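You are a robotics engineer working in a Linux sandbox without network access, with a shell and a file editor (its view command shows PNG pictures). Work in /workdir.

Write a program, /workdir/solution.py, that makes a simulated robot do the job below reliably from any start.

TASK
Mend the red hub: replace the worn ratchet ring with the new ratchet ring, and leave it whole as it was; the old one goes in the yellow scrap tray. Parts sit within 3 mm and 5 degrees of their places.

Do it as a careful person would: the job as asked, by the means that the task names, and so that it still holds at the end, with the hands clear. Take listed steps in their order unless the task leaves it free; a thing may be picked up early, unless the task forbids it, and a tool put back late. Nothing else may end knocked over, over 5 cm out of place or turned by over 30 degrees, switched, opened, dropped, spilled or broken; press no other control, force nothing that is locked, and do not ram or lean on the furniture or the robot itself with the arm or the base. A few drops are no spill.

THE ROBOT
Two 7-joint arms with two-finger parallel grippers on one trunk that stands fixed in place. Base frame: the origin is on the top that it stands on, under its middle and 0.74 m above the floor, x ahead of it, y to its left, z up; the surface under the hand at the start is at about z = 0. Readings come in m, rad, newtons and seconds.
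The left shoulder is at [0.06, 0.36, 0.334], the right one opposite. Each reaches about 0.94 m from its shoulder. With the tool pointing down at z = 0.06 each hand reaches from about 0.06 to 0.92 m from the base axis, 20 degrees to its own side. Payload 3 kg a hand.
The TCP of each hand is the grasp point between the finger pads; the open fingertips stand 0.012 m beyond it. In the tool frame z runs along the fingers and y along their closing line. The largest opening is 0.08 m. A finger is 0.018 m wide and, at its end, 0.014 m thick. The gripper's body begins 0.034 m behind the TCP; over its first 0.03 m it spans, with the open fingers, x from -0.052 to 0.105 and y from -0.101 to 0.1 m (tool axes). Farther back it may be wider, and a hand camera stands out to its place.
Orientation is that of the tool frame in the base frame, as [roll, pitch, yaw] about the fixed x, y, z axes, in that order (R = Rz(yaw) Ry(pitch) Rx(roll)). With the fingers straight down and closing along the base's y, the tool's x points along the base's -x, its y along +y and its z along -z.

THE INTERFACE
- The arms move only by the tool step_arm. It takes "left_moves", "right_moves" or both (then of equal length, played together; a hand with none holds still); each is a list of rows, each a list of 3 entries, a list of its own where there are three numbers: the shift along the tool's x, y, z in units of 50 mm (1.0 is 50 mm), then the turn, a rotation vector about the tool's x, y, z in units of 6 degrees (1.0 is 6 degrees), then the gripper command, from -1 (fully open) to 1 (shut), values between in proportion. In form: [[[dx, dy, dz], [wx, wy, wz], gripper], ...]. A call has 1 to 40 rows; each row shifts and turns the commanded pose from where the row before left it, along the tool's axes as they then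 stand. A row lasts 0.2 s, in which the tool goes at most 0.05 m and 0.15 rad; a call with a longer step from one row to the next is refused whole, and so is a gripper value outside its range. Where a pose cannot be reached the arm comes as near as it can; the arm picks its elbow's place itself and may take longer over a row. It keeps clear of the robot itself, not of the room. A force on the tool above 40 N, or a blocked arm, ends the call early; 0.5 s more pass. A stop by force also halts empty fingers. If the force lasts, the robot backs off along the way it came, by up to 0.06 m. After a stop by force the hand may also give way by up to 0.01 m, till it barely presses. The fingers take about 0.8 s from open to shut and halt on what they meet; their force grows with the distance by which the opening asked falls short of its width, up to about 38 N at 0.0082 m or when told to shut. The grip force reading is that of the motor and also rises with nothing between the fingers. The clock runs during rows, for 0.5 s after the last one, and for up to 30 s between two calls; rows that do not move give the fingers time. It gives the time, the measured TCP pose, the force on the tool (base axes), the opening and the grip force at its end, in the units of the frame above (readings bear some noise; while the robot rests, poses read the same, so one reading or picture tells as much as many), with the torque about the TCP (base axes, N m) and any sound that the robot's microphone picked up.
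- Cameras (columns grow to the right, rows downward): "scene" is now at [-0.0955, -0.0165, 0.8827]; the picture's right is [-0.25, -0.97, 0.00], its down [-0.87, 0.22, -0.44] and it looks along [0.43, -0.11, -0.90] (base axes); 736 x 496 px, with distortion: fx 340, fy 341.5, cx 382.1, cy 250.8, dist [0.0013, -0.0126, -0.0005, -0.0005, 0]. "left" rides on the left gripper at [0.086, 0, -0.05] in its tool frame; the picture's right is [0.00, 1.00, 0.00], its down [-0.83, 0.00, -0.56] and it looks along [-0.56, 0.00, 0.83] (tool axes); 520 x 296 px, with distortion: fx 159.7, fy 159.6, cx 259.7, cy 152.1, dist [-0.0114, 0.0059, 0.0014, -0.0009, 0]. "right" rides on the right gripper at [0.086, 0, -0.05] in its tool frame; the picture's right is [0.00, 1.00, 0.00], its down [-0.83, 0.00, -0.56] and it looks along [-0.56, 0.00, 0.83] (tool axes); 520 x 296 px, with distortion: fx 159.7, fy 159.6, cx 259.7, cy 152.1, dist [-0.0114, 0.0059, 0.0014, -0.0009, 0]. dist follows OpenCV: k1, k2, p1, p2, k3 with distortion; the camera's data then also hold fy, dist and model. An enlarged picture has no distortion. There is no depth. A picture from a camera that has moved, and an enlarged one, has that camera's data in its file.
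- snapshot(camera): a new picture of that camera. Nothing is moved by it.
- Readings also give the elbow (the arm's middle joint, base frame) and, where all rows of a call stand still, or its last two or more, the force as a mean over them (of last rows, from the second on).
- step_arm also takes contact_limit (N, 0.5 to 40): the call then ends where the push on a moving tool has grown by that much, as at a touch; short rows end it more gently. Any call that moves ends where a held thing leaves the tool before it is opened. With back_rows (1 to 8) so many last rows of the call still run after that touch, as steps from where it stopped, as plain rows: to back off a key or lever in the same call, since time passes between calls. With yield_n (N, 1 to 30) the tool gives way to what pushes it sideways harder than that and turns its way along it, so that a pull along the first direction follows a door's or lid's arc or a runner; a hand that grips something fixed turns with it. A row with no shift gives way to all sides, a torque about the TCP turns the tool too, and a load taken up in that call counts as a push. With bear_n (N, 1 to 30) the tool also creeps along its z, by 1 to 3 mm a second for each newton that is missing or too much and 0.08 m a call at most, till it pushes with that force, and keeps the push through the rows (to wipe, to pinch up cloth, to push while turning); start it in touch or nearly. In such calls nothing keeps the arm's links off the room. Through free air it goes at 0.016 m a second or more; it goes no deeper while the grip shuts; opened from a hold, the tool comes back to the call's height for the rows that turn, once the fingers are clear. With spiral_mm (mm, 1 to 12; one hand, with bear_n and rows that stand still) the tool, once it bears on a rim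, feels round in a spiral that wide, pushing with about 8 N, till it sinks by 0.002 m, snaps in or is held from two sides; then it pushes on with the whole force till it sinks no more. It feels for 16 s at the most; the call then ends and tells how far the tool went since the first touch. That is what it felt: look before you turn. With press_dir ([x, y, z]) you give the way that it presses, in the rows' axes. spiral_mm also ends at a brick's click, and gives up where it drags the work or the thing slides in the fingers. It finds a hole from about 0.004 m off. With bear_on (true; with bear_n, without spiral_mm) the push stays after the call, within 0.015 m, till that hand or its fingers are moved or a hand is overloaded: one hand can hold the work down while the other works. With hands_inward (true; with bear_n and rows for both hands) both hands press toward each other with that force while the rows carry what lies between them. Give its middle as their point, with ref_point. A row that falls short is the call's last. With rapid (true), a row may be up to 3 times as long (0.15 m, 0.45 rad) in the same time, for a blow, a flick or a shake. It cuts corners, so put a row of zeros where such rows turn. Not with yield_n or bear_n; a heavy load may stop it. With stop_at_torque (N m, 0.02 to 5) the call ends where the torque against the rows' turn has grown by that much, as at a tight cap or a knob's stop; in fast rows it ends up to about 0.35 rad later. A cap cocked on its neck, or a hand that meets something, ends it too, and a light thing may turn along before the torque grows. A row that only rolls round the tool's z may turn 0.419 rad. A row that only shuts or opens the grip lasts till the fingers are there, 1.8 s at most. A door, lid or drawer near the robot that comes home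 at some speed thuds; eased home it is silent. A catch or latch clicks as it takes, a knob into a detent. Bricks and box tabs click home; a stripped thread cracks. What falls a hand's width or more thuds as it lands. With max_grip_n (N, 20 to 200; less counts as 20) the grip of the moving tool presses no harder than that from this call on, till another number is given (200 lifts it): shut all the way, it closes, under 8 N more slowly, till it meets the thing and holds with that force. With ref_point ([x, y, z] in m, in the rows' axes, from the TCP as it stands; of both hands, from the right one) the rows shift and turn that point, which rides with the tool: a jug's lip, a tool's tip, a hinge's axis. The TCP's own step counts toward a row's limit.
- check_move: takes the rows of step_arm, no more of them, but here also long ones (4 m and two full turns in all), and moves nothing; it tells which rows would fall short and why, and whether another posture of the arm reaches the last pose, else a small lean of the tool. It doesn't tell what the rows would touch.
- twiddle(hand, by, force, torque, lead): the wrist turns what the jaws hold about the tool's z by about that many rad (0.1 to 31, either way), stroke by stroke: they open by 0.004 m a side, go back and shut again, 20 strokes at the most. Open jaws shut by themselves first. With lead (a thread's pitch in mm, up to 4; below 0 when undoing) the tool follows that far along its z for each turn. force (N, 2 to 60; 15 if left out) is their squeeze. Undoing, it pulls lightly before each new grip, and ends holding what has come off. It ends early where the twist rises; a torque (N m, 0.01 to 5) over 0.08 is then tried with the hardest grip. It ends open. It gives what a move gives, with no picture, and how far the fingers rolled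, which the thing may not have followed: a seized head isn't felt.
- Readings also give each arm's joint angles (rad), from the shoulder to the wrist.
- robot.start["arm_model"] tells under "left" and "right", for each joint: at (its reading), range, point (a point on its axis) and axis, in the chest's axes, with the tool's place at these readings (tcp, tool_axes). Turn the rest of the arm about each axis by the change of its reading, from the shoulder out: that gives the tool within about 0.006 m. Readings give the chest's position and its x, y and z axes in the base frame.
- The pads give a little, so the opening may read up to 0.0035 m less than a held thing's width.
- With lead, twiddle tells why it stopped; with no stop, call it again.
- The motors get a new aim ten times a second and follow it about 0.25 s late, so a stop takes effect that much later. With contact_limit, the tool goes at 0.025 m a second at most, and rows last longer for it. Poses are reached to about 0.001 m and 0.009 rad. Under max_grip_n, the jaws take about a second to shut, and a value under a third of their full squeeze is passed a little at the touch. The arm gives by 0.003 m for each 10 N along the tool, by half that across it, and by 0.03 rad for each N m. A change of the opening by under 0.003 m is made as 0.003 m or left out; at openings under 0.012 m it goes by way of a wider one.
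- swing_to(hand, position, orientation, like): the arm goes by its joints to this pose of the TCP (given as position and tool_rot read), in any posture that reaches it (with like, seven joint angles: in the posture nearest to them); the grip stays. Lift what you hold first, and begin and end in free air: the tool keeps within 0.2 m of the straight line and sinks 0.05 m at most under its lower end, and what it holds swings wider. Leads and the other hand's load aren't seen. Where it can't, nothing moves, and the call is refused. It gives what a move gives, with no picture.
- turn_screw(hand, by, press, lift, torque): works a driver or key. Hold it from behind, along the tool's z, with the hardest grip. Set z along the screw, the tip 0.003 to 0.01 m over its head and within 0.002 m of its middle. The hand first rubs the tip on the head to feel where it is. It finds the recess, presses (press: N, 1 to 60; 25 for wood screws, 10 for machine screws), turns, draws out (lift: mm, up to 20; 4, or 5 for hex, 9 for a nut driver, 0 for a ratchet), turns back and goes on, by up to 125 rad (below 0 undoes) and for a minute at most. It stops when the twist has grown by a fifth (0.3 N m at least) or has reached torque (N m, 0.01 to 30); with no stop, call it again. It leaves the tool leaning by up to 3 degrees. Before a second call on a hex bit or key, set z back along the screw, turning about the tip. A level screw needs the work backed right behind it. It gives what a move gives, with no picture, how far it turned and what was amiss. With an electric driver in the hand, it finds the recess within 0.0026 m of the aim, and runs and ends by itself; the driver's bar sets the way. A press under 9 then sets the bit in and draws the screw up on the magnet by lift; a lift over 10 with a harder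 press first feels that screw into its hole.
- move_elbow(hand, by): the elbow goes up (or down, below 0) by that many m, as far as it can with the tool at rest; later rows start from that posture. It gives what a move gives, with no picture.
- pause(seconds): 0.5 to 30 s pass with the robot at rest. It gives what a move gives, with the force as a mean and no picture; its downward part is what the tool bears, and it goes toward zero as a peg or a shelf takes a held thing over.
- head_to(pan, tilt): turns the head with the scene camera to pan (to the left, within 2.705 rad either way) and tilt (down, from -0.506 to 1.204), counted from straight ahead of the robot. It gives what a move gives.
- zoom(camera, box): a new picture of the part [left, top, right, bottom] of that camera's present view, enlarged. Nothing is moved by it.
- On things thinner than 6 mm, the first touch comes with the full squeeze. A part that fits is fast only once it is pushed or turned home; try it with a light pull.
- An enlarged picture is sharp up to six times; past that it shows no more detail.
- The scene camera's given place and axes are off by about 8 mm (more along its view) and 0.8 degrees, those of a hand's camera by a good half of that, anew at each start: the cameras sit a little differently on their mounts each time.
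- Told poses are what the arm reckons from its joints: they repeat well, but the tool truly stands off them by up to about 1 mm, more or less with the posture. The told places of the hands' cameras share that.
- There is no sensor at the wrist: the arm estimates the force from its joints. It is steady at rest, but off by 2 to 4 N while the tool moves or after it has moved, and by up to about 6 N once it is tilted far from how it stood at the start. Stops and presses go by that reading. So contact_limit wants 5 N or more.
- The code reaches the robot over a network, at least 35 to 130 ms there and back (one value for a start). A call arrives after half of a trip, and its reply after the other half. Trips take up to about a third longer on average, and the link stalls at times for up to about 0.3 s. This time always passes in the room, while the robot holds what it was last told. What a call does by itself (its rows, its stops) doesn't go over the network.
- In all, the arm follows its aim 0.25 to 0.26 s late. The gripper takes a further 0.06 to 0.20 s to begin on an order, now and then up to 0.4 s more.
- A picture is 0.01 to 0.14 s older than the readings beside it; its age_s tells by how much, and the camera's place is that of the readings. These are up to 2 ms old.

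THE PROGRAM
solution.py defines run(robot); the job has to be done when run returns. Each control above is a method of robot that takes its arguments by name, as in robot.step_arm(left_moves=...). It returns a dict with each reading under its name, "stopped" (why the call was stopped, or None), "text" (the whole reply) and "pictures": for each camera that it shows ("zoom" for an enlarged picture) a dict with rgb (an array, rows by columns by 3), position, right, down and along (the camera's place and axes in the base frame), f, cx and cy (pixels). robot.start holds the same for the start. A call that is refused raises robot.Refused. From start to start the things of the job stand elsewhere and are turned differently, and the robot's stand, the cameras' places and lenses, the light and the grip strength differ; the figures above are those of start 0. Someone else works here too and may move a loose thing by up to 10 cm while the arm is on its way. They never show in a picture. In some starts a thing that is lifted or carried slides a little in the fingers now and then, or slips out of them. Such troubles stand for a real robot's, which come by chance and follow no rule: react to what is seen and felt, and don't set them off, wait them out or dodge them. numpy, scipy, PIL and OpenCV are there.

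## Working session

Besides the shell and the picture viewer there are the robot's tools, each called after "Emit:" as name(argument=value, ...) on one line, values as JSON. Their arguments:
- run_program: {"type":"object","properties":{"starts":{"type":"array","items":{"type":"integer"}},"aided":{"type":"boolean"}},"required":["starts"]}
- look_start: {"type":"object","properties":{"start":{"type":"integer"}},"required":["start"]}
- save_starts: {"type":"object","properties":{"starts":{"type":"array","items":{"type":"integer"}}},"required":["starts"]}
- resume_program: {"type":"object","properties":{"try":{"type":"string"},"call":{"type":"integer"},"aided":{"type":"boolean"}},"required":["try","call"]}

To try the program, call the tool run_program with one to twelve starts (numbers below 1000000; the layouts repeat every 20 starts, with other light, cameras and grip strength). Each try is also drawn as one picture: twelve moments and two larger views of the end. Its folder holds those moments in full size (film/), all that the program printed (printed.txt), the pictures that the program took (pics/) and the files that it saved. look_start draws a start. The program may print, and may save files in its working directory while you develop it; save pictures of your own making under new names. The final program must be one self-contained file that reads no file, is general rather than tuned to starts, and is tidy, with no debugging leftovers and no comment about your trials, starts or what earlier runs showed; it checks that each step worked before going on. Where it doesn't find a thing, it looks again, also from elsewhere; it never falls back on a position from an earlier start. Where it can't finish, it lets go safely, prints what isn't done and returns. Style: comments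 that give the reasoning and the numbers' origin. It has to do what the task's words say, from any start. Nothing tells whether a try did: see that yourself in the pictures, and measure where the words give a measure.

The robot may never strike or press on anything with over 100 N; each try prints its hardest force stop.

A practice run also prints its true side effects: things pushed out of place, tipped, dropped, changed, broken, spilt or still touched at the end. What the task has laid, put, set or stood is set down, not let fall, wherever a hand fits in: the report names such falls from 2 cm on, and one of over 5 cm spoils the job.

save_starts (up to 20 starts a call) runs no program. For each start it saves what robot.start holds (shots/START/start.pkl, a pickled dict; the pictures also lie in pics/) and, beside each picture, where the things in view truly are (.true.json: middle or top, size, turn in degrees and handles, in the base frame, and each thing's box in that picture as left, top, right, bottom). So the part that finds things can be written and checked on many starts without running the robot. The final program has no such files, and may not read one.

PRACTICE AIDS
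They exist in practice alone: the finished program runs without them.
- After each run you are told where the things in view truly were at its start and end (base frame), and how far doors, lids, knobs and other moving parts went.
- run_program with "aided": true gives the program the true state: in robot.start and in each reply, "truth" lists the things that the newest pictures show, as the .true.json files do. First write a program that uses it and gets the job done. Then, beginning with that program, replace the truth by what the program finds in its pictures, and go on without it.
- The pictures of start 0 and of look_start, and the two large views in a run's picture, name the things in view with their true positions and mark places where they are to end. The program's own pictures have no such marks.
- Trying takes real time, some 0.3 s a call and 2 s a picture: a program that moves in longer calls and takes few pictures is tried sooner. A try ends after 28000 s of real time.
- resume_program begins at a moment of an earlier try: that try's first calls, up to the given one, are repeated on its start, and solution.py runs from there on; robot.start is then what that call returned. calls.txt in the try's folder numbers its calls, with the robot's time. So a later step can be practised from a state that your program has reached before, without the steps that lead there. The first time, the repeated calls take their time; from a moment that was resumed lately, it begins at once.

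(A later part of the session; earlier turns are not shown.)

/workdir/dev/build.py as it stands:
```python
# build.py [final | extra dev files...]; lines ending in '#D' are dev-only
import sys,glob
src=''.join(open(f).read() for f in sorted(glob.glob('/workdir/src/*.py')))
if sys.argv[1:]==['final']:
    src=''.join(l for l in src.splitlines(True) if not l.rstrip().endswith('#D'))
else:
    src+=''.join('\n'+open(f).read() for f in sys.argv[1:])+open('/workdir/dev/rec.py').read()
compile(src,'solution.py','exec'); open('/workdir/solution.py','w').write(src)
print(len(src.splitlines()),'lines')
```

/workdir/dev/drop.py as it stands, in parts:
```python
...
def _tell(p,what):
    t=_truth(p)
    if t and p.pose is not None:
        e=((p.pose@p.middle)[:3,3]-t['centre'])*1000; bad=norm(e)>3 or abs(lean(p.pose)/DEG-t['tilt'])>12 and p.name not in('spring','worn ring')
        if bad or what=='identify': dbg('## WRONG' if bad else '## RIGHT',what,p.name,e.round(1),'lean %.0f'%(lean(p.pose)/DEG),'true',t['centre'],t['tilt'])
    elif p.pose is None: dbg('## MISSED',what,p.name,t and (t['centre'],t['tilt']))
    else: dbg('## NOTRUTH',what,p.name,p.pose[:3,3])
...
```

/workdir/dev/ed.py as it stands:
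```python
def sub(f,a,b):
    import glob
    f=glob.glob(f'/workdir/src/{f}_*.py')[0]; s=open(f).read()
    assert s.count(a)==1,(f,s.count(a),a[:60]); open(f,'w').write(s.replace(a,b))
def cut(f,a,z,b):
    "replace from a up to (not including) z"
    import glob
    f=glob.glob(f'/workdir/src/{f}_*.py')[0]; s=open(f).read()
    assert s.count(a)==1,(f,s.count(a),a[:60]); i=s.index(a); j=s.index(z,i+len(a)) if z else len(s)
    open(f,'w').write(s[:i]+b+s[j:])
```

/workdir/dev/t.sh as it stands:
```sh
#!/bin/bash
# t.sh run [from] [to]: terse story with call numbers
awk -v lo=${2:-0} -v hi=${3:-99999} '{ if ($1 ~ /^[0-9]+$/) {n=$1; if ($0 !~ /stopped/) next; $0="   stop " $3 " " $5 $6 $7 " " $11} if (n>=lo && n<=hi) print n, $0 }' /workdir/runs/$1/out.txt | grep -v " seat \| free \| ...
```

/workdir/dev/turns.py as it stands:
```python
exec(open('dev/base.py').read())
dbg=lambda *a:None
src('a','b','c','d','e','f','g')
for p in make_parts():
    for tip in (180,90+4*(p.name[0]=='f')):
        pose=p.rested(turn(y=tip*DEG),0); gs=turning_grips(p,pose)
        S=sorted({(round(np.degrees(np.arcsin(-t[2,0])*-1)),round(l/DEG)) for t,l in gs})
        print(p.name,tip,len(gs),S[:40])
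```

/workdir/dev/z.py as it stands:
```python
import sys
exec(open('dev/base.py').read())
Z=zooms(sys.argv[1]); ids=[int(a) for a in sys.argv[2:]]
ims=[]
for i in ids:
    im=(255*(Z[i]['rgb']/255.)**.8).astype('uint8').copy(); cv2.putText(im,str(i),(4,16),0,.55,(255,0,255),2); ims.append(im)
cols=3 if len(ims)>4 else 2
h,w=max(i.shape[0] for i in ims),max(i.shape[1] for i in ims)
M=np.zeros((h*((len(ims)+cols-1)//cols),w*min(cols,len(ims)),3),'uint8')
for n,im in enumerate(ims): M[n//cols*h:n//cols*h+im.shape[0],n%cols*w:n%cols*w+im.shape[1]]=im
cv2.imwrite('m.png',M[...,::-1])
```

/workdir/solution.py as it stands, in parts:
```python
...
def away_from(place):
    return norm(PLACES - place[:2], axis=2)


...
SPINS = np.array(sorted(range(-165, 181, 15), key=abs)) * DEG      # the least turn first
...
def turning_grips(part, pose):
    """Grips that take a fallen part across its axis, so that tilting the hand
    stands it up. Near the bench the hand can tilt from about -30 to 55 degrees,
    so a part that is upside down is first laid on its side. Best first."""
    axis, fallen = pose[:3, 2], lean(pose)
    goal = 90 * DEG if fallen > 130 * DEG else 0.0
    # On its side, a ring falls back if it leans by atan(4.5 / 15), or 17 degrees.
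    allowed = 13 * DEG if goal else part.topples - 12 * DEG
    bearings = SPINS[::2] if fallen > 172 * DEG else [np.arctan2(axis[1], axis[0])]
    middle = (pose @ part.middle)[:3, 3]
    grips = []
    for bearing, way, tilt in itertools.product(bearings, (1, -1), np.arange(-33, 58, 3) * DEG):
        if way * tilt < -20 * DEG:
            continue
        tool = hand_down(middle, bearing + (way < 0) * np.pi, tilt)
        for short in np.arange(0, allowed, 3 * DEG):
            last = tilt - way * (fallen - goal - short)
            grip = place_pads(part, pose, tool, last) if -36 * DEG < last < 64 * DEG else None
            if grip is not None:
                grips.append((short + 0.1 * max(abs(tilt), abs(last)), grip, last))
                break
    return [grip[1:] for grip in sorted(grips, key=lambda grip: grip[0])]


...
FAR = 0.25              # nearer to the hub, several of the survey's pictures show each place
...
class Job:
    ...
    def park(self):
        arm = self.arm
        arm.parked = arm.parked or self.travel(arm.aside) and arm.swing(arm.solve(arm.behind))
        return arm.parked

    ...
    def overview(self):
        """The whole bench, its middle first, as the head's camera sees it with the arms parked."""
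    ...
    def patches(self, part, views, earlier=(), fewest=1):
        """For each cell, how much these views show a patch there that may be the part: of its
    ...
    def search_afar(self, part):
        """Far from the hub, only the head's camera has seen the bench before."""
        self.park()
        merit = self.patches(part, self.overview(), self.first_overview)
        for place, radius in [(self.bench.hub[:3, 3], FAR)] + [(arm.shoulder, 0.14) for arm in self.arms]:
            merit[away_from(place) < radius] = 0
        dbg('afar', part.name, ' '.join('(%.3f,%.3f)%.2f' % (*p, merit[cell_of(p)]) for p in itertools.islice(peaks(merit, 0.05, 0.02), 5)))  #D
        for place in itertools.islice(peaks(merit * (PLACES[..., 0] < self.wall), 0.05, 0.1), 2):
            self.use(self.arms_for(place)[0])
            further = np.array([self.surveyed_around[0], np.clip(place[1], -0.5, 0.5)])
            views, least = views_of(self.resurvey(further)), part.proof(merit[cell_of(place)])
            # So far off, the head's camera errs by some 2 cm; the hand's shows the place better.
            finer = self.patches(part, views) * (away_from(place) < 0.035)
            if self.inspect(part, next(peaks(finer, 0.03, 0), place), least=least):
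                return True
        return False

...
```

Emit:
run_program(starts=[181,182,183,184,185,186], aided=true)

```text
start 181: the program ran to its end; ended at 1039 s after 700 calls; force stops 0; side effects: none; picture: runs/037_start181/film.png
truly, at the start (base frame, m): new ratchet ring middle [0.362, -0.123, 0.005], turned 10.0 degrees; black freehub body middle [0.26, -0.215, 0.14], turned -90.0 degrees; axle end cap middle [0.26, -0.215, 0.168], turned -90.0 degrees; scrap top [0.37, -0.36, 0.004], turned -90.0 degrees; twenty-one-tooth sprocket middle [0.282, -0.525, 0.054], turned 180.0 degrees; seventeen-tooth sprocket middle [0.281, -0.485, 0.046], turned 180.0 degrees; sprocket cluster middle [0.28, -0.606, 0.072], turned 90.0 degrees; fifteen-tooth sprocket middle [0.28, -0.564, 0.042], turned -90.0 degrees; yellow scrap tray middle [0.37, -0.36, 0.015], turned -90.0 degrees; nineteen-tooth sprocket middle [0.282, -0.645, 0.05], turned 180.0 degrees; sprocket holder middle [0.28, -0.565, 0.019], turned -90.0 degrees; hub service leaflet middle [0.564, -0.238, 0.133], turned -98.0 degrees; bike computer middle [0.44, 0.04, 0.009], turned -90.0 degrees; cassette leaflet middle [0.584, -0.755, 0.133], turned -90.0 degrees
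truly, at the end (base frame, m): new ratchet ring middle [0.261, -0.215, 0.124], turned 115.0 degrees; black freehub body middle [0.26, -0.215, 0.14], turned -90.0 degrees; axle end cap middle [0.26, -0.215, 0.168], turned -104.0 degrees; worn ratchet ring middle [0.368, -0.36, 0.009], turned -90.0 degrees; scrap top [0.37, -0.36, 0.004], turned -90.0 degrees; yellow scrap tray middle [0.37, -0.36, 0.015], turned -90.0 degrees; seventeen-tooth sprocket middle [0.281, -0.485, 0.046], turned 180.0 degrees; twenty-one-tooth sprocket middle [0.282, -0.525, 0.054], turned 180.0 degrees; hub service leaflet middle [0.564, -0.238, 0.133], turned -98.0 degrees; fifteen-tooth sprocket middle [0.28, -0.564, 0.042], turned -90.0 degrees; sprocket holder middle [0.28, -0.565, 0.019], turned -90.0 degrees; sprocket cluster middle [0.28, -0.606, 0.072], turned 90.0 degrees; short silver riser middle [0.33, 0.04, 0.005], turned -90.0 degrees; bike computer middle [0.44, 0.04, 0.009], turned -90.0 degrees; tall red riser middle [0.21, 0.04, 0.01], turned -90.0 degrees
the part slipped out of the fingers
looking for the new ring
the new ring lies the other way round
the part slipped out of the fingers
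looking for the new ring
the part slipped out of the fingers
looking for the new ring
the part slipped out of the fingers
looking for the new ring
the new ring is no longer where it was
looking for the new ring
The hub is mended, and the worn ring lies in the scrap tray.

start 182: the program ran to its end; ended at 983 s after 691 calls; force stops 0; side effects: hs freehub on the floor; picture: runs/037_start182/film.png
truly, at the start (base frame, m): new ratchet ring middle [0.433, 0.129, 0.005], turned -129.0 degrees; black freehub body middle [0.31, 0.035, 0.14], turned -90.0 degrees; axle end cap middle [0.31, 0.035, 0.168], turned -90.0 degrees; scrap top [0.42, -0.11, 0.004], turned -90.0 degrees; bike computer middle [0.49, 0.29, 0.009], turned -90.0 degrees; hub service leaflet middle [0.625, -0.04, 0.133], turned -91.0 degrees; short silver riser middle [0.38, 0.29, 0.005], turned -90.0 degrees; grey arm pad middle [0.39, 0.377, 0.011], turned -90.0 degrees
truly, at the end (base frame, m): new ratchet ring middle [0.21, 0.115, 0.005], turned -58.0 degrees; ratchet spring middle [0.31, 0.035, 0.132], turned -90.0 degrees; black freehub body middle [-0.041, 0.026, -0.721], turned 6.0 degrees; axle end cap middle [0.269, -0.089, 0.008], turned -60.0 degrees; worn ratchet ring middle [0.31, 0.035, 0.124], turned -90.0 degrees; scrap top [0.42, -0.11, 0.004], turned -90.0 degrees
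the part slipped out of the fingers
looking for the new ring
the part slipped out of the fingers
looking for the freehub body
the freehub body was not found
looking for the freehub body
the freehub body was not found
looking for the freehub body
the freehub body was not found
looking for the freehub body
the freehub body was not found
looking for the freehub body
the freehub body was not found
the job has stopped: the freehub body did not get to the bench
Not done: the worn ring has to go in the tray.
Not done: the new ring has to go on the hub.
Not done: the spring has to go on the hub.
Not done: the freehub body has to go on the hub.
Not done: the end cap has to go on the hub.
Not done: the end cap has to be pressed home.

start 183: the program ran to its end; ended at 975 s after 638 calls; force stops 0; side effects: none; picture: runs/037_start183/film.png
truly, at the start (base frame, m): new ratchet ring middle [0.218, -0.089, 0.005], turned -163.0 degrees; black freehub body middle [0.31, -0.215, 0.14], turned -90.0 degrees; axle end cap middle [0.31, -0.215, 0.168], turned -90.0 degrees; scrap top [0.42, -0.36, 0.004], turned -90.0 degrees; hub service leaflet middle [0.636, -0.233, 0.133], turned -91.0 degrees; sprocket cluster middle [0.33, -0.606, 0.072], turned 90.0 degrees; twenty-one-tooth sprocket middle [0.332, -0.525, 0.054], turned 180.0 degrees; bike computer middle [0.49, 0.04, 0.009], turned -90.0 degrees; seventeen-tooth sprocket middle [0.331, -0.485, 0.046], turned 180.0 degrees; fifteen-tooth sprocket middle [0.33, -0.564, 0.042], turned -90.0 degrees; nineteen-tooth sprocket middle [0.332, -0.645, 0.05], turned 180.0 degrees; short silver riser middle [0.38, 0.04, 0.005], turned -90.0 degrees; sprocket holder middle [0.33, -0.565, 0.019],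 turned -90.0 degrees; yellow scrap tray middle [0.42, -0.36, 0.015], turned -90.0 degrees; grey arm pad middle [0.39, 0.127, 0.011], turned -90.0 degrees
truly, at the end (base frame, m): black freehub body middle [0.31, -0.215, 0.14], turned -60.0 degrees; axle end cap middle [0.31, -0.215, 0.168], turned -32.0 degrees; worn ratchet ring middle [0.413, -0.336, 0.009], turned -135.0 degrees; scrap top [0.42, -0.36, 0.004], turned -90.0 degrees
the part slipped out of the fingers
looking for the end cap
the new ring lies the other way round
looking for the new ring
The hub is mended, and the worn ring lies in the scrap tray.

start 184: the program ran to its end; ended at 1331 s after 809 calls; force stops 0; side effects: none; picture: runs/037_start184/film.png
truly, at the start (base frame, m): new ratchet ring middle [0.403, -0.209, 0.005], turned -114.0 degrees; black freehub body middle [0.26, -0.215, 0.14], turned -90.0 degrees; axle end cap middle [0.26, -0.215, 0.168], turned -90.0 degrees; scrap top [0.37, -0.36, 0.004], turned -90.0 degrees; twenty-one-tooth sprocket middle [0.282, -0.525, 0.054], turned 180.0 degrees; sprocket cluster middle [0.28, -0.606, 0.072], turned 90.0 degrees; seventeen-tooth sprocket middle [0.281, -0.485, 0.046], turned 180.0 degrees; fifteen-tooth sprocket middle [0.28, -0.564, 0.042], turned -90.0 degrees; nineteen-tooth sprocket middle [0.282, -0.645, 0.05], turned 180.0 degrees; yellow scrap tray middle [0.37, -0.36, 0.015], turned -90.0 degrees; sprocket holder middle [0.28, -0.565, 0.019], turned -90.0 degrees; hub service leaflet middle [0.56, -0.235, 0.133], turned -84.0 degrees; cassette leaflet middle [0.584, -0.755, 0.133], turned -90.0 degrees; bike computer middle [0.44, 0.04, 0.009], turned -90.0 degrees
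truly, at the end (base frame, m): new ratchet ring middle [0.26, -0.215, 0.124], turned -135.0 degrees; black freehub body middle [0.26, -0.215, 0.14], turned -90.0 degrees; axle end cap middle [0.26, -0.215, 0.168], turned 153.0 degrees; worn ratchet ring middle [0.368, -0.361, 0.009], turned -90.0 degrees; scrap top [0.37, -0.36, 0.004], turned -90.0 degrees
looking for the new ring
the part slipped out of the fingers
looking for the end cap
the new ring lies the other way round
looking for the end cap
The hub is mended, and the worn ring lies in the scrap tray.

start 185: the program ran to its end; ended at 1591 s after 1232 calls; force stops 0; side effects: none; picture: runs/037_start185/film.png
truly, at the start (base frame, m): new ratchet ring middle [0.168, -0.006, 0.005], turned 180.0 degrees; black freehub body middle [0.26, 0.085, 0.14], turned -90.0 degrees; axle end cap middle [0.26, 0.085, 0.168], turned -90.0 degrees; scrap top [0.37, -0.06, 0.004], turned -90.0 degrees; hub service leaflet middle [0.557, 0.004, 0.133], turned -83.0 degrees; bike computer middle [0.44, 0.34, 0.009], turned -90.0 degrees; short silver riser middle [0.33, 0.34, 0.005], turned -90.0 degrees; twenty-one-tooth sprocket middle [0.282, -0.225, 0.054], turned 180.0 degrees; seventeen-tooth sprocket middle [0.281, -0.185, 0.046], turned 180.0 degrees; grey arm pad middle [0.34, 0.427, 0.011], turned -90.0 degrees; sprocket cluster middle [0.28, -0.306, 0.072], turned 90.0 degrees; yellow scrap tray middle [0.37, -0.06, 0.015], turned -90.0 degrees; fifteen-tooth sprocket middle [0.28, -0.264, 0.042], turned -90.0 degrees; cassette leaflet middle [0.584, -0.455, 0.133], turned -90.0 degrees; tall red riser middle [0.21, 0.34, 0.01], turned -90.0 degrees; nineteen-tooth sprocket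 middle [0.282, -0.345, 0.05], turned 180.0 degrees
truly, at the end (base frame, m): new ratchet ring middle [0.248, -0.044, 0.058], turned 5.0 degrees; black freehub body middle [0.248, -0.044, 0.02], turned -105.0 degrees; axle end cap middle [0.248, -0.044, 0.048], turned -104.0 degrees; worn ratchet ring middle [0.369, -0.06, 0.009], turned -90.0 degrees; scrap top [0.37, -0.06, 0.004], turned -90.0 degrees
the fingers missed the end cap
looking for the end cap
the end cap was not found
looking for the end cap
the freehub body lies where no hand can grip it
looking for the freehub body
the part slipped out of the fingers
looking for the spring
looking for the new ring
the new ring was not found
looking for the new ring
the new ring was not found
looking for the new ring
the new ring was not found
looking for the new ring
the new ring was not found
looking for the new ring
the new ring was not found
the job has stopped: the new ring did not get to the hub
Not done: the new ring has to go on the hub.
Not done: the spring has to go on the hub.
Not done: the freehub body has to go on the hub.
Not done: the end cap has to go on the hub.
Not done: the end cap has to be pressed home.

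start 186: the program ran to its end; ended at 1205 s after 752 calls; force stops 0; side effects: none; picture: runs/037_start186/film.png
truly, at the start (base frame, m): new ratchet ring middle [0.161, -0.097, 0.005], turned -36.0 degrees; black freehub body middle [0.31, -0.215, 0.14], turned -90.0 degrees; axle end cap middle [0.31, -0.215, 0.168], turned -90.0 degrees; scrap top [0.42, -0.36, 0.004], turned -90.0 degrees; twenty-one-tooth sprocket middle [0.332, -0.525, 0.054], turned 180.0 degrees; seventeen-tooth sprocket middle [0.331, -0.485, 0.046], turned 180.0 degrees; sprocket cluster middle [0.33, -0.606, 0.072], turned 90.0 degrees; fifteen-tooth sprocket middle [0.33, -0.564, 0.042], turned -90.0 degrees; nineteen-tooth sprocket middle [0.332, -0.645, 0.05], turned 180.0 degrees; sprocket holder middle [0.33, -0.565, 0.019], turned -90.0 degrees; yellow scrap tray middle [0.42, -0.36, 0.015], turned -90.0 degrees; hub service leaflet middle [0.623, -0.261, 0.133], turned -86.0 degrees
truly, at the end (base frame, m): black freehub body middle [0.31, -0.215, 0.14], turned -76.0 degrees; axle end cap middle [0.31, -0.215, 0.168], turned 4.0 degrees; worn ratchet ring middle [0.419, -0.357, 0.009], turned 96.0 degrees; scrap top [0.42, -0.36, 0.004], turned -90.0 degrees
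the part slipped out of the fingers
looking for the new ring
the new ring lies the other way round
the new ring is no longer where it was
looking for the new ring
The hub is mended, and the worn ring lies in the scrap tray.
```

```bash
cd /workdir && for r in 181 183 184 186; do echo == $r; grep "FLIPPED\|ON AXLE\|PLANT" runs/037_start$r/out.txt | sed "s/'name': 'new ratchet ring', //; s/'size.*'tilt/ tilt/" | cut -c1-130; done; echo; X=zzz dev/t.sh 037_start185 | grep -v "Not done" | sed 's/## WRONG/W/; s/## RIGHT/R/' | awk '$1>200 && $1<900' | cut -c1-120| head -120
```

```text
== 181
## FLIPPED {'centre': [0.354, -0.105, 0.005],  tilt': 180, 'foot_top_z': [0.0, 0.009]}
## ON AXLE {'centre': [0.34, -0.109, 0.203],  tilt': 0, 'foot_top_z': [0.198, 0.207]}
## ON AXLE {'centre': [0.367, -0.232, 0.005],  tilt': 0, 'foot_top_z': [0.0, 0.009]}
## ON AXLE {'centre': [0.261, -0.215, 0.124],  tilt': 0, 'foot_top_z': [0.12, 0.129]}
== 183
## FLIPPED {'centre': [0.235, -0.098, 0.005],  tilt': 180, 'foot_top_z': [0.0, 0.009]}
## PLANT end cap [0.0945 0.0032 0.0522]
## ON AXLE {'centre': [0.31, -0.215, 0.124],  tilt': 0, 'foot_top_z': [0.12, 0.129]}
== 184
## FLIPPED {'centre': [0.289, -0.087, 0.005],  tilt': 180, 'foot_top_z': [0.0, 0.009]}
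## PLANT end cap [ 0.0961 -0.0056  0.0522]
## ON AXLE None
== 186
## FLIPPED {'centre': [0.208, -0.13, 0.005],  tilt': 180, 'foot_top_z': [0.0, 0.009]}
## ON AXLE {'centre': [0.31, -0.215, 0.124],  tilt': 0, 'foot_top_z': [0.12, 0.129]}

205 shows cap 0.184 1 [0.493 0.082 0.010] 90.74
205 ## MISSED identify cap ([0.26, 0.085, 0.168], 0)
214 shows cap 0.487 0.739 [0.473 0.034 0.011] 87.35
214 ## MISSED identify cap ([0.26, 0.085, 0.168], 0)
232 afar cap (0.024,-0.496)0.15 (0.296,-0.568)0.12 (0.200,-0.444)0.07
288 shows cap 0.325 1 [0.022 -0.465 0.009] 63.75
288 ## MISSED identify cap ([0.26, 0.085, 0.168], 0)
337 shows cap 0.251 0.553 [0.312 -0.603 0.009] 61.93
337 ## MISSED identify cap ([0.26, 0.085, 0.168], 0)
337 ## the cap was not found
348 shows cap 0.540 0.463 [0.259 0.085 0.159] 0.293
350 shows cap 0.477 0.351 [0.259 0.085 0.159] 0.726
384 likely cap (0.332,0.012)0.06 (0.232,0.088)0.05 (0.304,0.028)0.04 (0.204,0.144)0.04 (0.468,-0.064)0.03
398 afar cap (0.000,0.488)0.38 (0.036,-0.500)0.38 (0.028,0.532)0.28 (0.296,0.580)0.21 (0.288,-0.556)0.16
443 shows cap 0.024 1 [0.003 0.508 0.016 ] 180
443 ## MISSED identify cap ([0.26, 0.085, 0.168], 0)
501 shows cap 0.420 1 [0.018 -0.464 0.010] 65.46
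501 W identify cap [-240.2 -542.1 -154.2] lean 65 true [0.26, 0.085, 0.168] 0
515 shows body 0.523 0.308 [0.259 0.085 0.119] 0.365
515 grip body right [0.259 0.085 0.143] [0. 0.]
520 stop r [0.260,0.085,0.152] 0.046
521 grip body right [0.259 0.085 0.143] [0. 0.]
527 stop r [0.260,0.085,0.152] 0.046
528 grip body right [0.259 0.085 0.143] [0. 0.]
534 stop r [0.259,0.085,0.151] 0.046
535 grip body right [0.259 0.085 0.143] [0. 0.]
541 stop r [0.259,0.085,0.151] 0.046
542 ## the body lies where no hand can grip it
545 shows body 0.550 0.334 [0.259 0.085 0.119] 0.287
547 shows body 0.536 0.395 [0.259 0.085 0.119] 0.271
547 grip body right [0.259 0.085 0.143] [0. 0.]
553 stop r [0.261,0.085,0.150] 0.046
554 grip body right [0.259 0.085 0.143] [0. 0.]
561 stop r [0.259,0.085,0.149] 0.046
562 grip body right [0.259 0.085 0.143] [0. 0.]
569 stop r [0.259,0.085,0.148] 0.046
570 grip body right [0.259 0.085 0.143] [0. 0.]
577 stop r [0.259,0.085,0.148] 0.046
580 down body right [0.247 -0.043 0.028] [0. 0.]
587 shows body 0.466 0.385 [0.247 -0.042 0.045] 0.982
591 stop r [0.247,-0.043,0.028] 0.033
595 shows body 0.453 0.352 [0.248 -0.043 0. ] 0.106
599 shows spring 0.794 0.814 [0.259 0.085 0.128] 0.141
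599 grip spring right [0.259 0.085 0.142 ] [0. 0.]
615 ## PLANT spring [0.097 -0.010 0.051]
657 likely spring (0.100,-0.012)0.84 (0.232,-0.020)0.19 (0.252,-0.072)0.15 (0.264,-0.020)0.13 (0.220,0.040)0.09
669 shows spring 0.661 1 [0.096 -0.011 -0.000] 0.132
669 R identify spring [0.8 0.1 -0.5] lean 0 true [0.096, -0.012, 0.004] 0
673 shows worn ring 0.568 0.876 [0.259 0.085 0.119] 0.582
673 grip worn ring right [0.259 0.085 0.134] [0. 0.]
682 down worn ring right [0.368 -0.06 0.020] [0. 0.]
689 shows worn ring 0.498 0.885 [0.367 -0.058 0.048] 0.140
694 stop r [0.367,-0.06,0.020] 0.028
698 shows worn ring 0.637 0.826 [0.368 -0.059 0.003] 0.022
703 down new ring right [0.325 0.181 0.019] [53.636 0. ]
716 shows new ring 0.005 0 [0.328 0.174 0.060] 102.2
724 shows new ring 0.054 0 [0.332 0.190 0.016] 102.2
724 ## MISSED check new ring ([0.248, -0.044, 0.058], 0)
759 likely new ring (0.388,-0.072)0.09 (0.368,-0.036)0.09 (0.240,-0.072)0.08 (0.352,-0.076)0.05 (0.288,0.132)0.04
770 shows new ring 0.322 0.528 [0.375 -0.062 -0.000] 0.080
770 ## MISSED identify new ring ([0.248, -0.044, 0.058], 0)
781 shows new ring 0.165 0.930 [0.377 -0.049 0.013] 73.33
781 ## MISSED identify new ring ([0.248, -0.044, 0.058], 0)
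792 shows new ring 0.333 0 [0.247 -0.056 0.018] 89.09
792 ## MISSED identify new ring ([0.248, -0.044, 0.058], 0)
796 shows new ring 0.541 0 [0.259 0.085 0.118] 0.290
798 shows new ring 0.61 0.009 [0.259 0.085 0.119] 17.24
798 ## ON AXLE {'name': 'new ratchet ring', 'centre': [0.248, -0.044, 0.058], 'size': [0.03, 0.03, 0.009], 'yaw': 5.0, '
812 afar new ring (0.012,-0.492)0.03
812 ## the new ring was not found
823 shows new ring 0.526 0 [0.259 0.084 0.118] 0.212
825 shows new ring 0.601 0.023 [0.259 0.085 0.118] 15.97
825 ## ON AXLE {'name': 'new ratchet ring', 'centre': [0.248, -0.044, 0.058], 'size': [0.03, 0.03, 0.009], 'yaw': 5.0, '
859 likely new ring (0.388,-0.072)0.09 (0.368,-0.036)0.09 (0.236,-0.072)0.07 (0.352,-0.076)0.05 (0.240,-0.016)0.04
870 shows new ring 0.336 0.520 [0.375 -0.062 -0.000] 0.157
870 ## MISSED identify new ring ([0.248, -0.044, 0.058], 0)
881 shows new ring 0.138 0.951 [0.357 -0.035 0.014] 91.19
881 ## MISSED identify new ring ([0.248, -0.044, 0.058], 0)
892 shows new ring 0.303 0 [0.230 -0.063 0.014] 90.66
892 ## MISSED identify new ring ([0.248, -0.044, 0.058], 0)
```

```bash
cd /workdir && X=zzz dev/t.sh 037_start185 0 200 | sed 's/## WRONG/W/; s/## RIGHT/R/' | cut -c1-140 | head -40; python3 dev/z.py 037_start185 348 350 501 515
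```

```text
93 shows new ring 0.779 0.878 [0.167 -0.005 -0.000] 0.111
93 teeth 0.001
93 W identify new ring [-0.6 0.3 -0.7] lean 180 true [0.168, -0.006, 0.005] 0
93 grip new ring right [0.167 -0.005 0.013] [0. 0.]
99 shows new ring 0.669 0.823 [0.167 -0.005 0.008] 179.9
99 teeth 0.001
99 W check new ring [-0.8 0.2 -0.7] lean 180 true [0.168, -0.006, 0.005] 0
105 down new ring right [0.388 0.248 0.014] [0. 0.]
118 shows new ring 0.547 0.988 [0.392 0.247 0.051] 179.5
127 shows new ring 0.682 0.881 [0.385 0.247 0.008] 179.6
127 teeth 0.001
127 W check new ring [-0.6 -0.3 -0.6] lean 180 true [0.386, 0.248, 0.005] 0
127 grip new ring right [0.383 0.248 0.015] [24. 53.636]
137 shows new ring 0.660 0.957 [0.384 0.248 0.008] 179.6
137 teeth 0.001
137 W check new ring [-1.5 0. -0.6] lean 180 true [0.386, 0.248, 0.005] 0
143 ## FLIPPED {'name': 'new ratchet ring', 'centre': [0.386, 0.248, 0.031], 'size': [0.03, 0.03, 0.009], 'yaw': 0.0, 'tilt': 0, '
148 shows cap 0.765 0.954 [0.259 0.085 0.159] 0.188
148 grip cap right [0.259 0.085 0.174] [0. 0.]
157 ## the fingers missed the cap
159 shows cap 0.524 0.413 [0.259 0.085 0.159] 0.268
161 shows cap 0.475 0.315 [0.259 0.085 0.159] 1.144
195 likely cap (0.484,0.088)0.11 (0.708,0.088)0.11 (0.492,0.024)0.08 (0.600,0.216)0.07 (0.616,-0.080)0.06
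```

View /workdir/m.png

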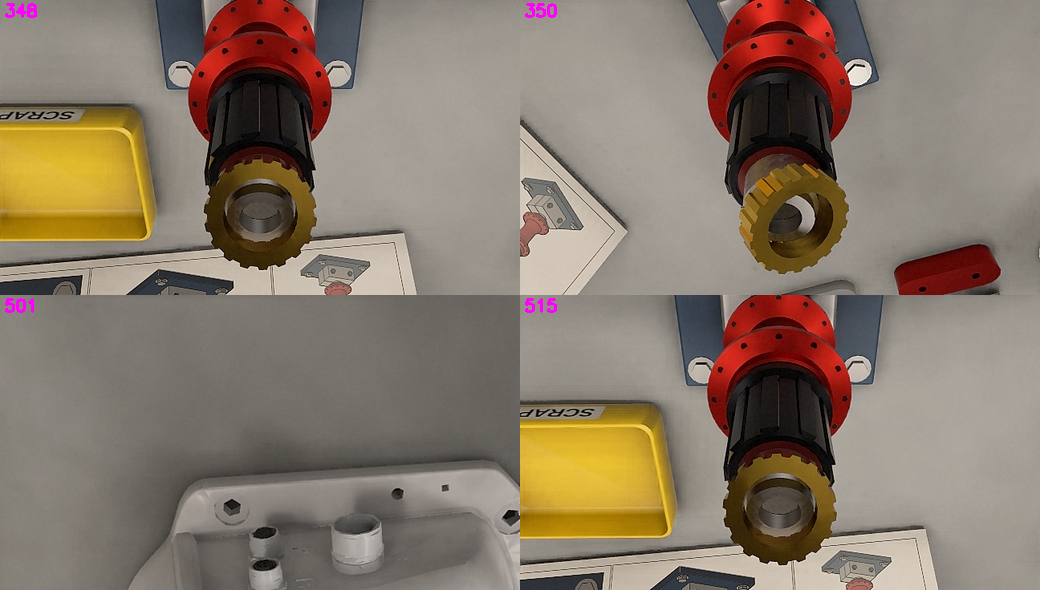

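```bash
cd /workdir && python3 - <<'E'
exec(open('dev/ed.py').read())
sub('h',"finer = self.patches(part, views) * (away_from(place) < 0.035)","finer = self.patches(part, views) * (away_from(place) < 0.035) * searched")
sub('h','''        """Far from the hub, only the head's camera has seen the bench before."""
        self.park()
        merit = self.patches(part, self.overview(), self.first_overview)
        for place, radius in [(self.bench.hub[:3, 3], FAR)] + [(arm.shoulder, 0.14) for arm in self.arms]:
            merit[away_from(place) < radius] = 0
''','''        """Far from the hub, only the head's camera has seen the bench before.
        The arms' feet are left out: they carry sockets that look like the cap."""
        self.park()
        searched = away_from(self.bench.hub[:3, 3]) > FAR
        for arm in self.arms:
            searched &= away_from(arm.shoulder) > 0.14
        merit = self.patches(part, self.overview(), self.first_overview) * searched
''')
E
for r in 181 183 184 186; do echo == $r; dev/t.sh 037_start$r | grep -v "Not done" | sed -n '/FLIPPED/,$p' | grep "new ring\|teeth\|MISSED\|WRONG" | grep -v "likely\|FLIPPED\|ON AXLE" | sed 's/new ring//; s/## WRONG/W/; s/## RIGHT/R/' | cut -c1-90 | head -24; done; python3 dev/build.py final; grep -c dbg solution.py; awk 'length>110' solution.py | wc -l; cp solution.py /tmp/final_v2.py
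```

```text
== 181
272 grip  left [0.354 -0.105 0.013] [0. 0.]
279 teeth 0.036
279 ## the  lies the other way round
279 grip  left [0.356 -0.102 0.016] [48. -29.983]
297 down  left [0.364 -0.112 0.021] [-29.983 0. ]
342 teeth 0.001
342 R identify  [0.3 0.9 -1.2] lean 0 true [0.34, -0.109, 0.005] 0
342 grip  left [0.340 -0.108 0.013] [0. 0.]
349 teeth 0.001
405 teeth 0.036
405 ## NOTRUTH identify  [0.364 -0.156 0.008]
405 grip  left [0.363 -0.156 0.015 ] [15. 15.]
416 teeth 0.027
416 ## NOTRUTH check  [0.364 -0.156 0.008]
422 down  left [0.358 -0.056 0.014] [15. 0.]
443 teeth 0.020
443 grip  left [0.359 -0.056 0.013] [0. 0.]
453 teeth 0.035
459 down  left [0.359 -0.087 0.014 ] [0. 0.]
504 teeth 0.002
504 R identify  [0.9 1. -0.2] lean 24 true [0.317, -0.166, 0.01] 22
504 grip  left [0.320 -0.164 0.015] [15. -15.]
515 ## MISSED check  ([0.367, -0.232, 0.005], 0)
515 ## the  is no longer where it was
== 183
353 grip  left [0.233 -0.098 0.013] [0.085 0. ]
360 teeth 0.031
360 ## the  lies the other way round
360 grip  left [0.233 -0.098 0.016 ] [27. 50.902]
368 teeth 0.034
374 down  left [0.176 -0.027 0.018] [50.902 0. ]
391 ## MISSED check  ([0.177, -0.019, 0.015], 90)
439 teeth 0.001
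439 R identify  [0.2 0.3 0.5] lean 91 true [0.177, -0.019, 0.015] 90
439 grip  left [0.177 -0.012 0.024] [3. 54.842]
448 teeth 0.002
455 down  left [0.240 -0.096 0.021] [54.842 0. ]
474 grip  left [0.244 -0.094 0.013] [0.077 0. ]
483 teeth 0.000
498 thread  [0.43 -0.349 -0.387]
623 W identify worn ring [1.4 -0.1 -3.1] lean 0 true [0.413, -0.336, 0.009] 0
== 184
419 grip  left [0.289 -0.087 0.013] [0.044 0. ]
429 teeth 0.027
429 ## NOTRUTH check  [0.289 -0.087 0.008]
429 ## the  lies the other way round
429 grip  left [0.290 -0.085 0.016] [48. -29.947]
441 ## NOTRUTH check  [0.289 -0.087 0.008]
447 down  left [0.290 -0.054 0.020] [-29.947 0. ]
468 ## NOTRUTH check  [0.288 -0.049 0.016]
468 grip  left [0.278 -0.046 0.025] [3. 56.285]
481 teeth 0.001
481 ## NOTRUTH check  [0.289 -0.049 0.016]
488 down  left [0.265 -0.103 0.023] [56.285 0. ]
506 ## NOTRUTH check  [0.264 -0.107 -0.000]
506 grip  left [0.264 -0.107 0.013] [0.080 0. ]
515 teeth 0.002
515 ## NOTRUTH check  [0.263 -0.107 -0.000]
531 thread  [0.037 0.344 0.739]
632 ## MISSED check cap ([0.236, -0.091, 0.011], 105)
== 186
444 grip  left [0.208 -0.130 0.013] [0.100 0. ]
451 teeth 0.031
451 ## the  lies the other way round
451 grip  left [0.205 -0.129 0.016] [48. -29.903]
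473 down  left [0.401 -0.049 0.020] [-29.903 0. ]
494 W check  [4.4 -6.1 0.9] lean 103 true [0.392, -0.046, 0.015] 90
494 grip  left [0.393 -0.047 0.025] [9. 54.631]
508 ## MISSED check  ([0.392, -0.046, 0.015], 90)
508 ## the  is no longer where it was
557 R identify  [0.3 0.9 0.4] lean 90 true [0.392, -0.046, 0.015] 90
557 grip  left [0.390 -0.041 0.025] [0. 54.435]
567 teeth 0.002
573 down  left [0.122 -0.06 0.020] [54.435 0. ]
593 grip  left [0.113 -0.061 0.013] [0.062 0. ]
608 teeth 0.003
627 thread  [0.623 -0.752 1.410]
1996 lines
0
0
```

```bash
cd /workdir && python3 - <<'E'
exec(open('dev/ed.py').read())
sub('g',"bearings = SPINS[::2] if","bearings = SPINS if")
E
time python3 dev/turns.py | cut -c1-40; python3 dev/build.py final; cp solution.py /tmp/final_v2.py
```

```text
end cap 180 144 [(-30, 54), (-27, 54), (
end cap 90 25 [(-30, 51), (-27, 51), (-2
freehub body 180 312 [(-33, 57), (-30, 6
freehub body 94 19 [(-33, 61), (-30, 61)
spring 180 0 []
spring 90 37 [(-33, 24), (-30, 51), (-27
worn ring 180 48 [(-27, 51), (48, -30)]
worn ring 90 38 [(-33, 42), (-30, 51), (
new ring 180 48 [(-27, 51), (48, -30)]
new ring 90 38 [(-33, 42), (-30, 51), (-
1996 lines
real	0m8.429s
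user	0m8.150s
sys	0m0.056s
```

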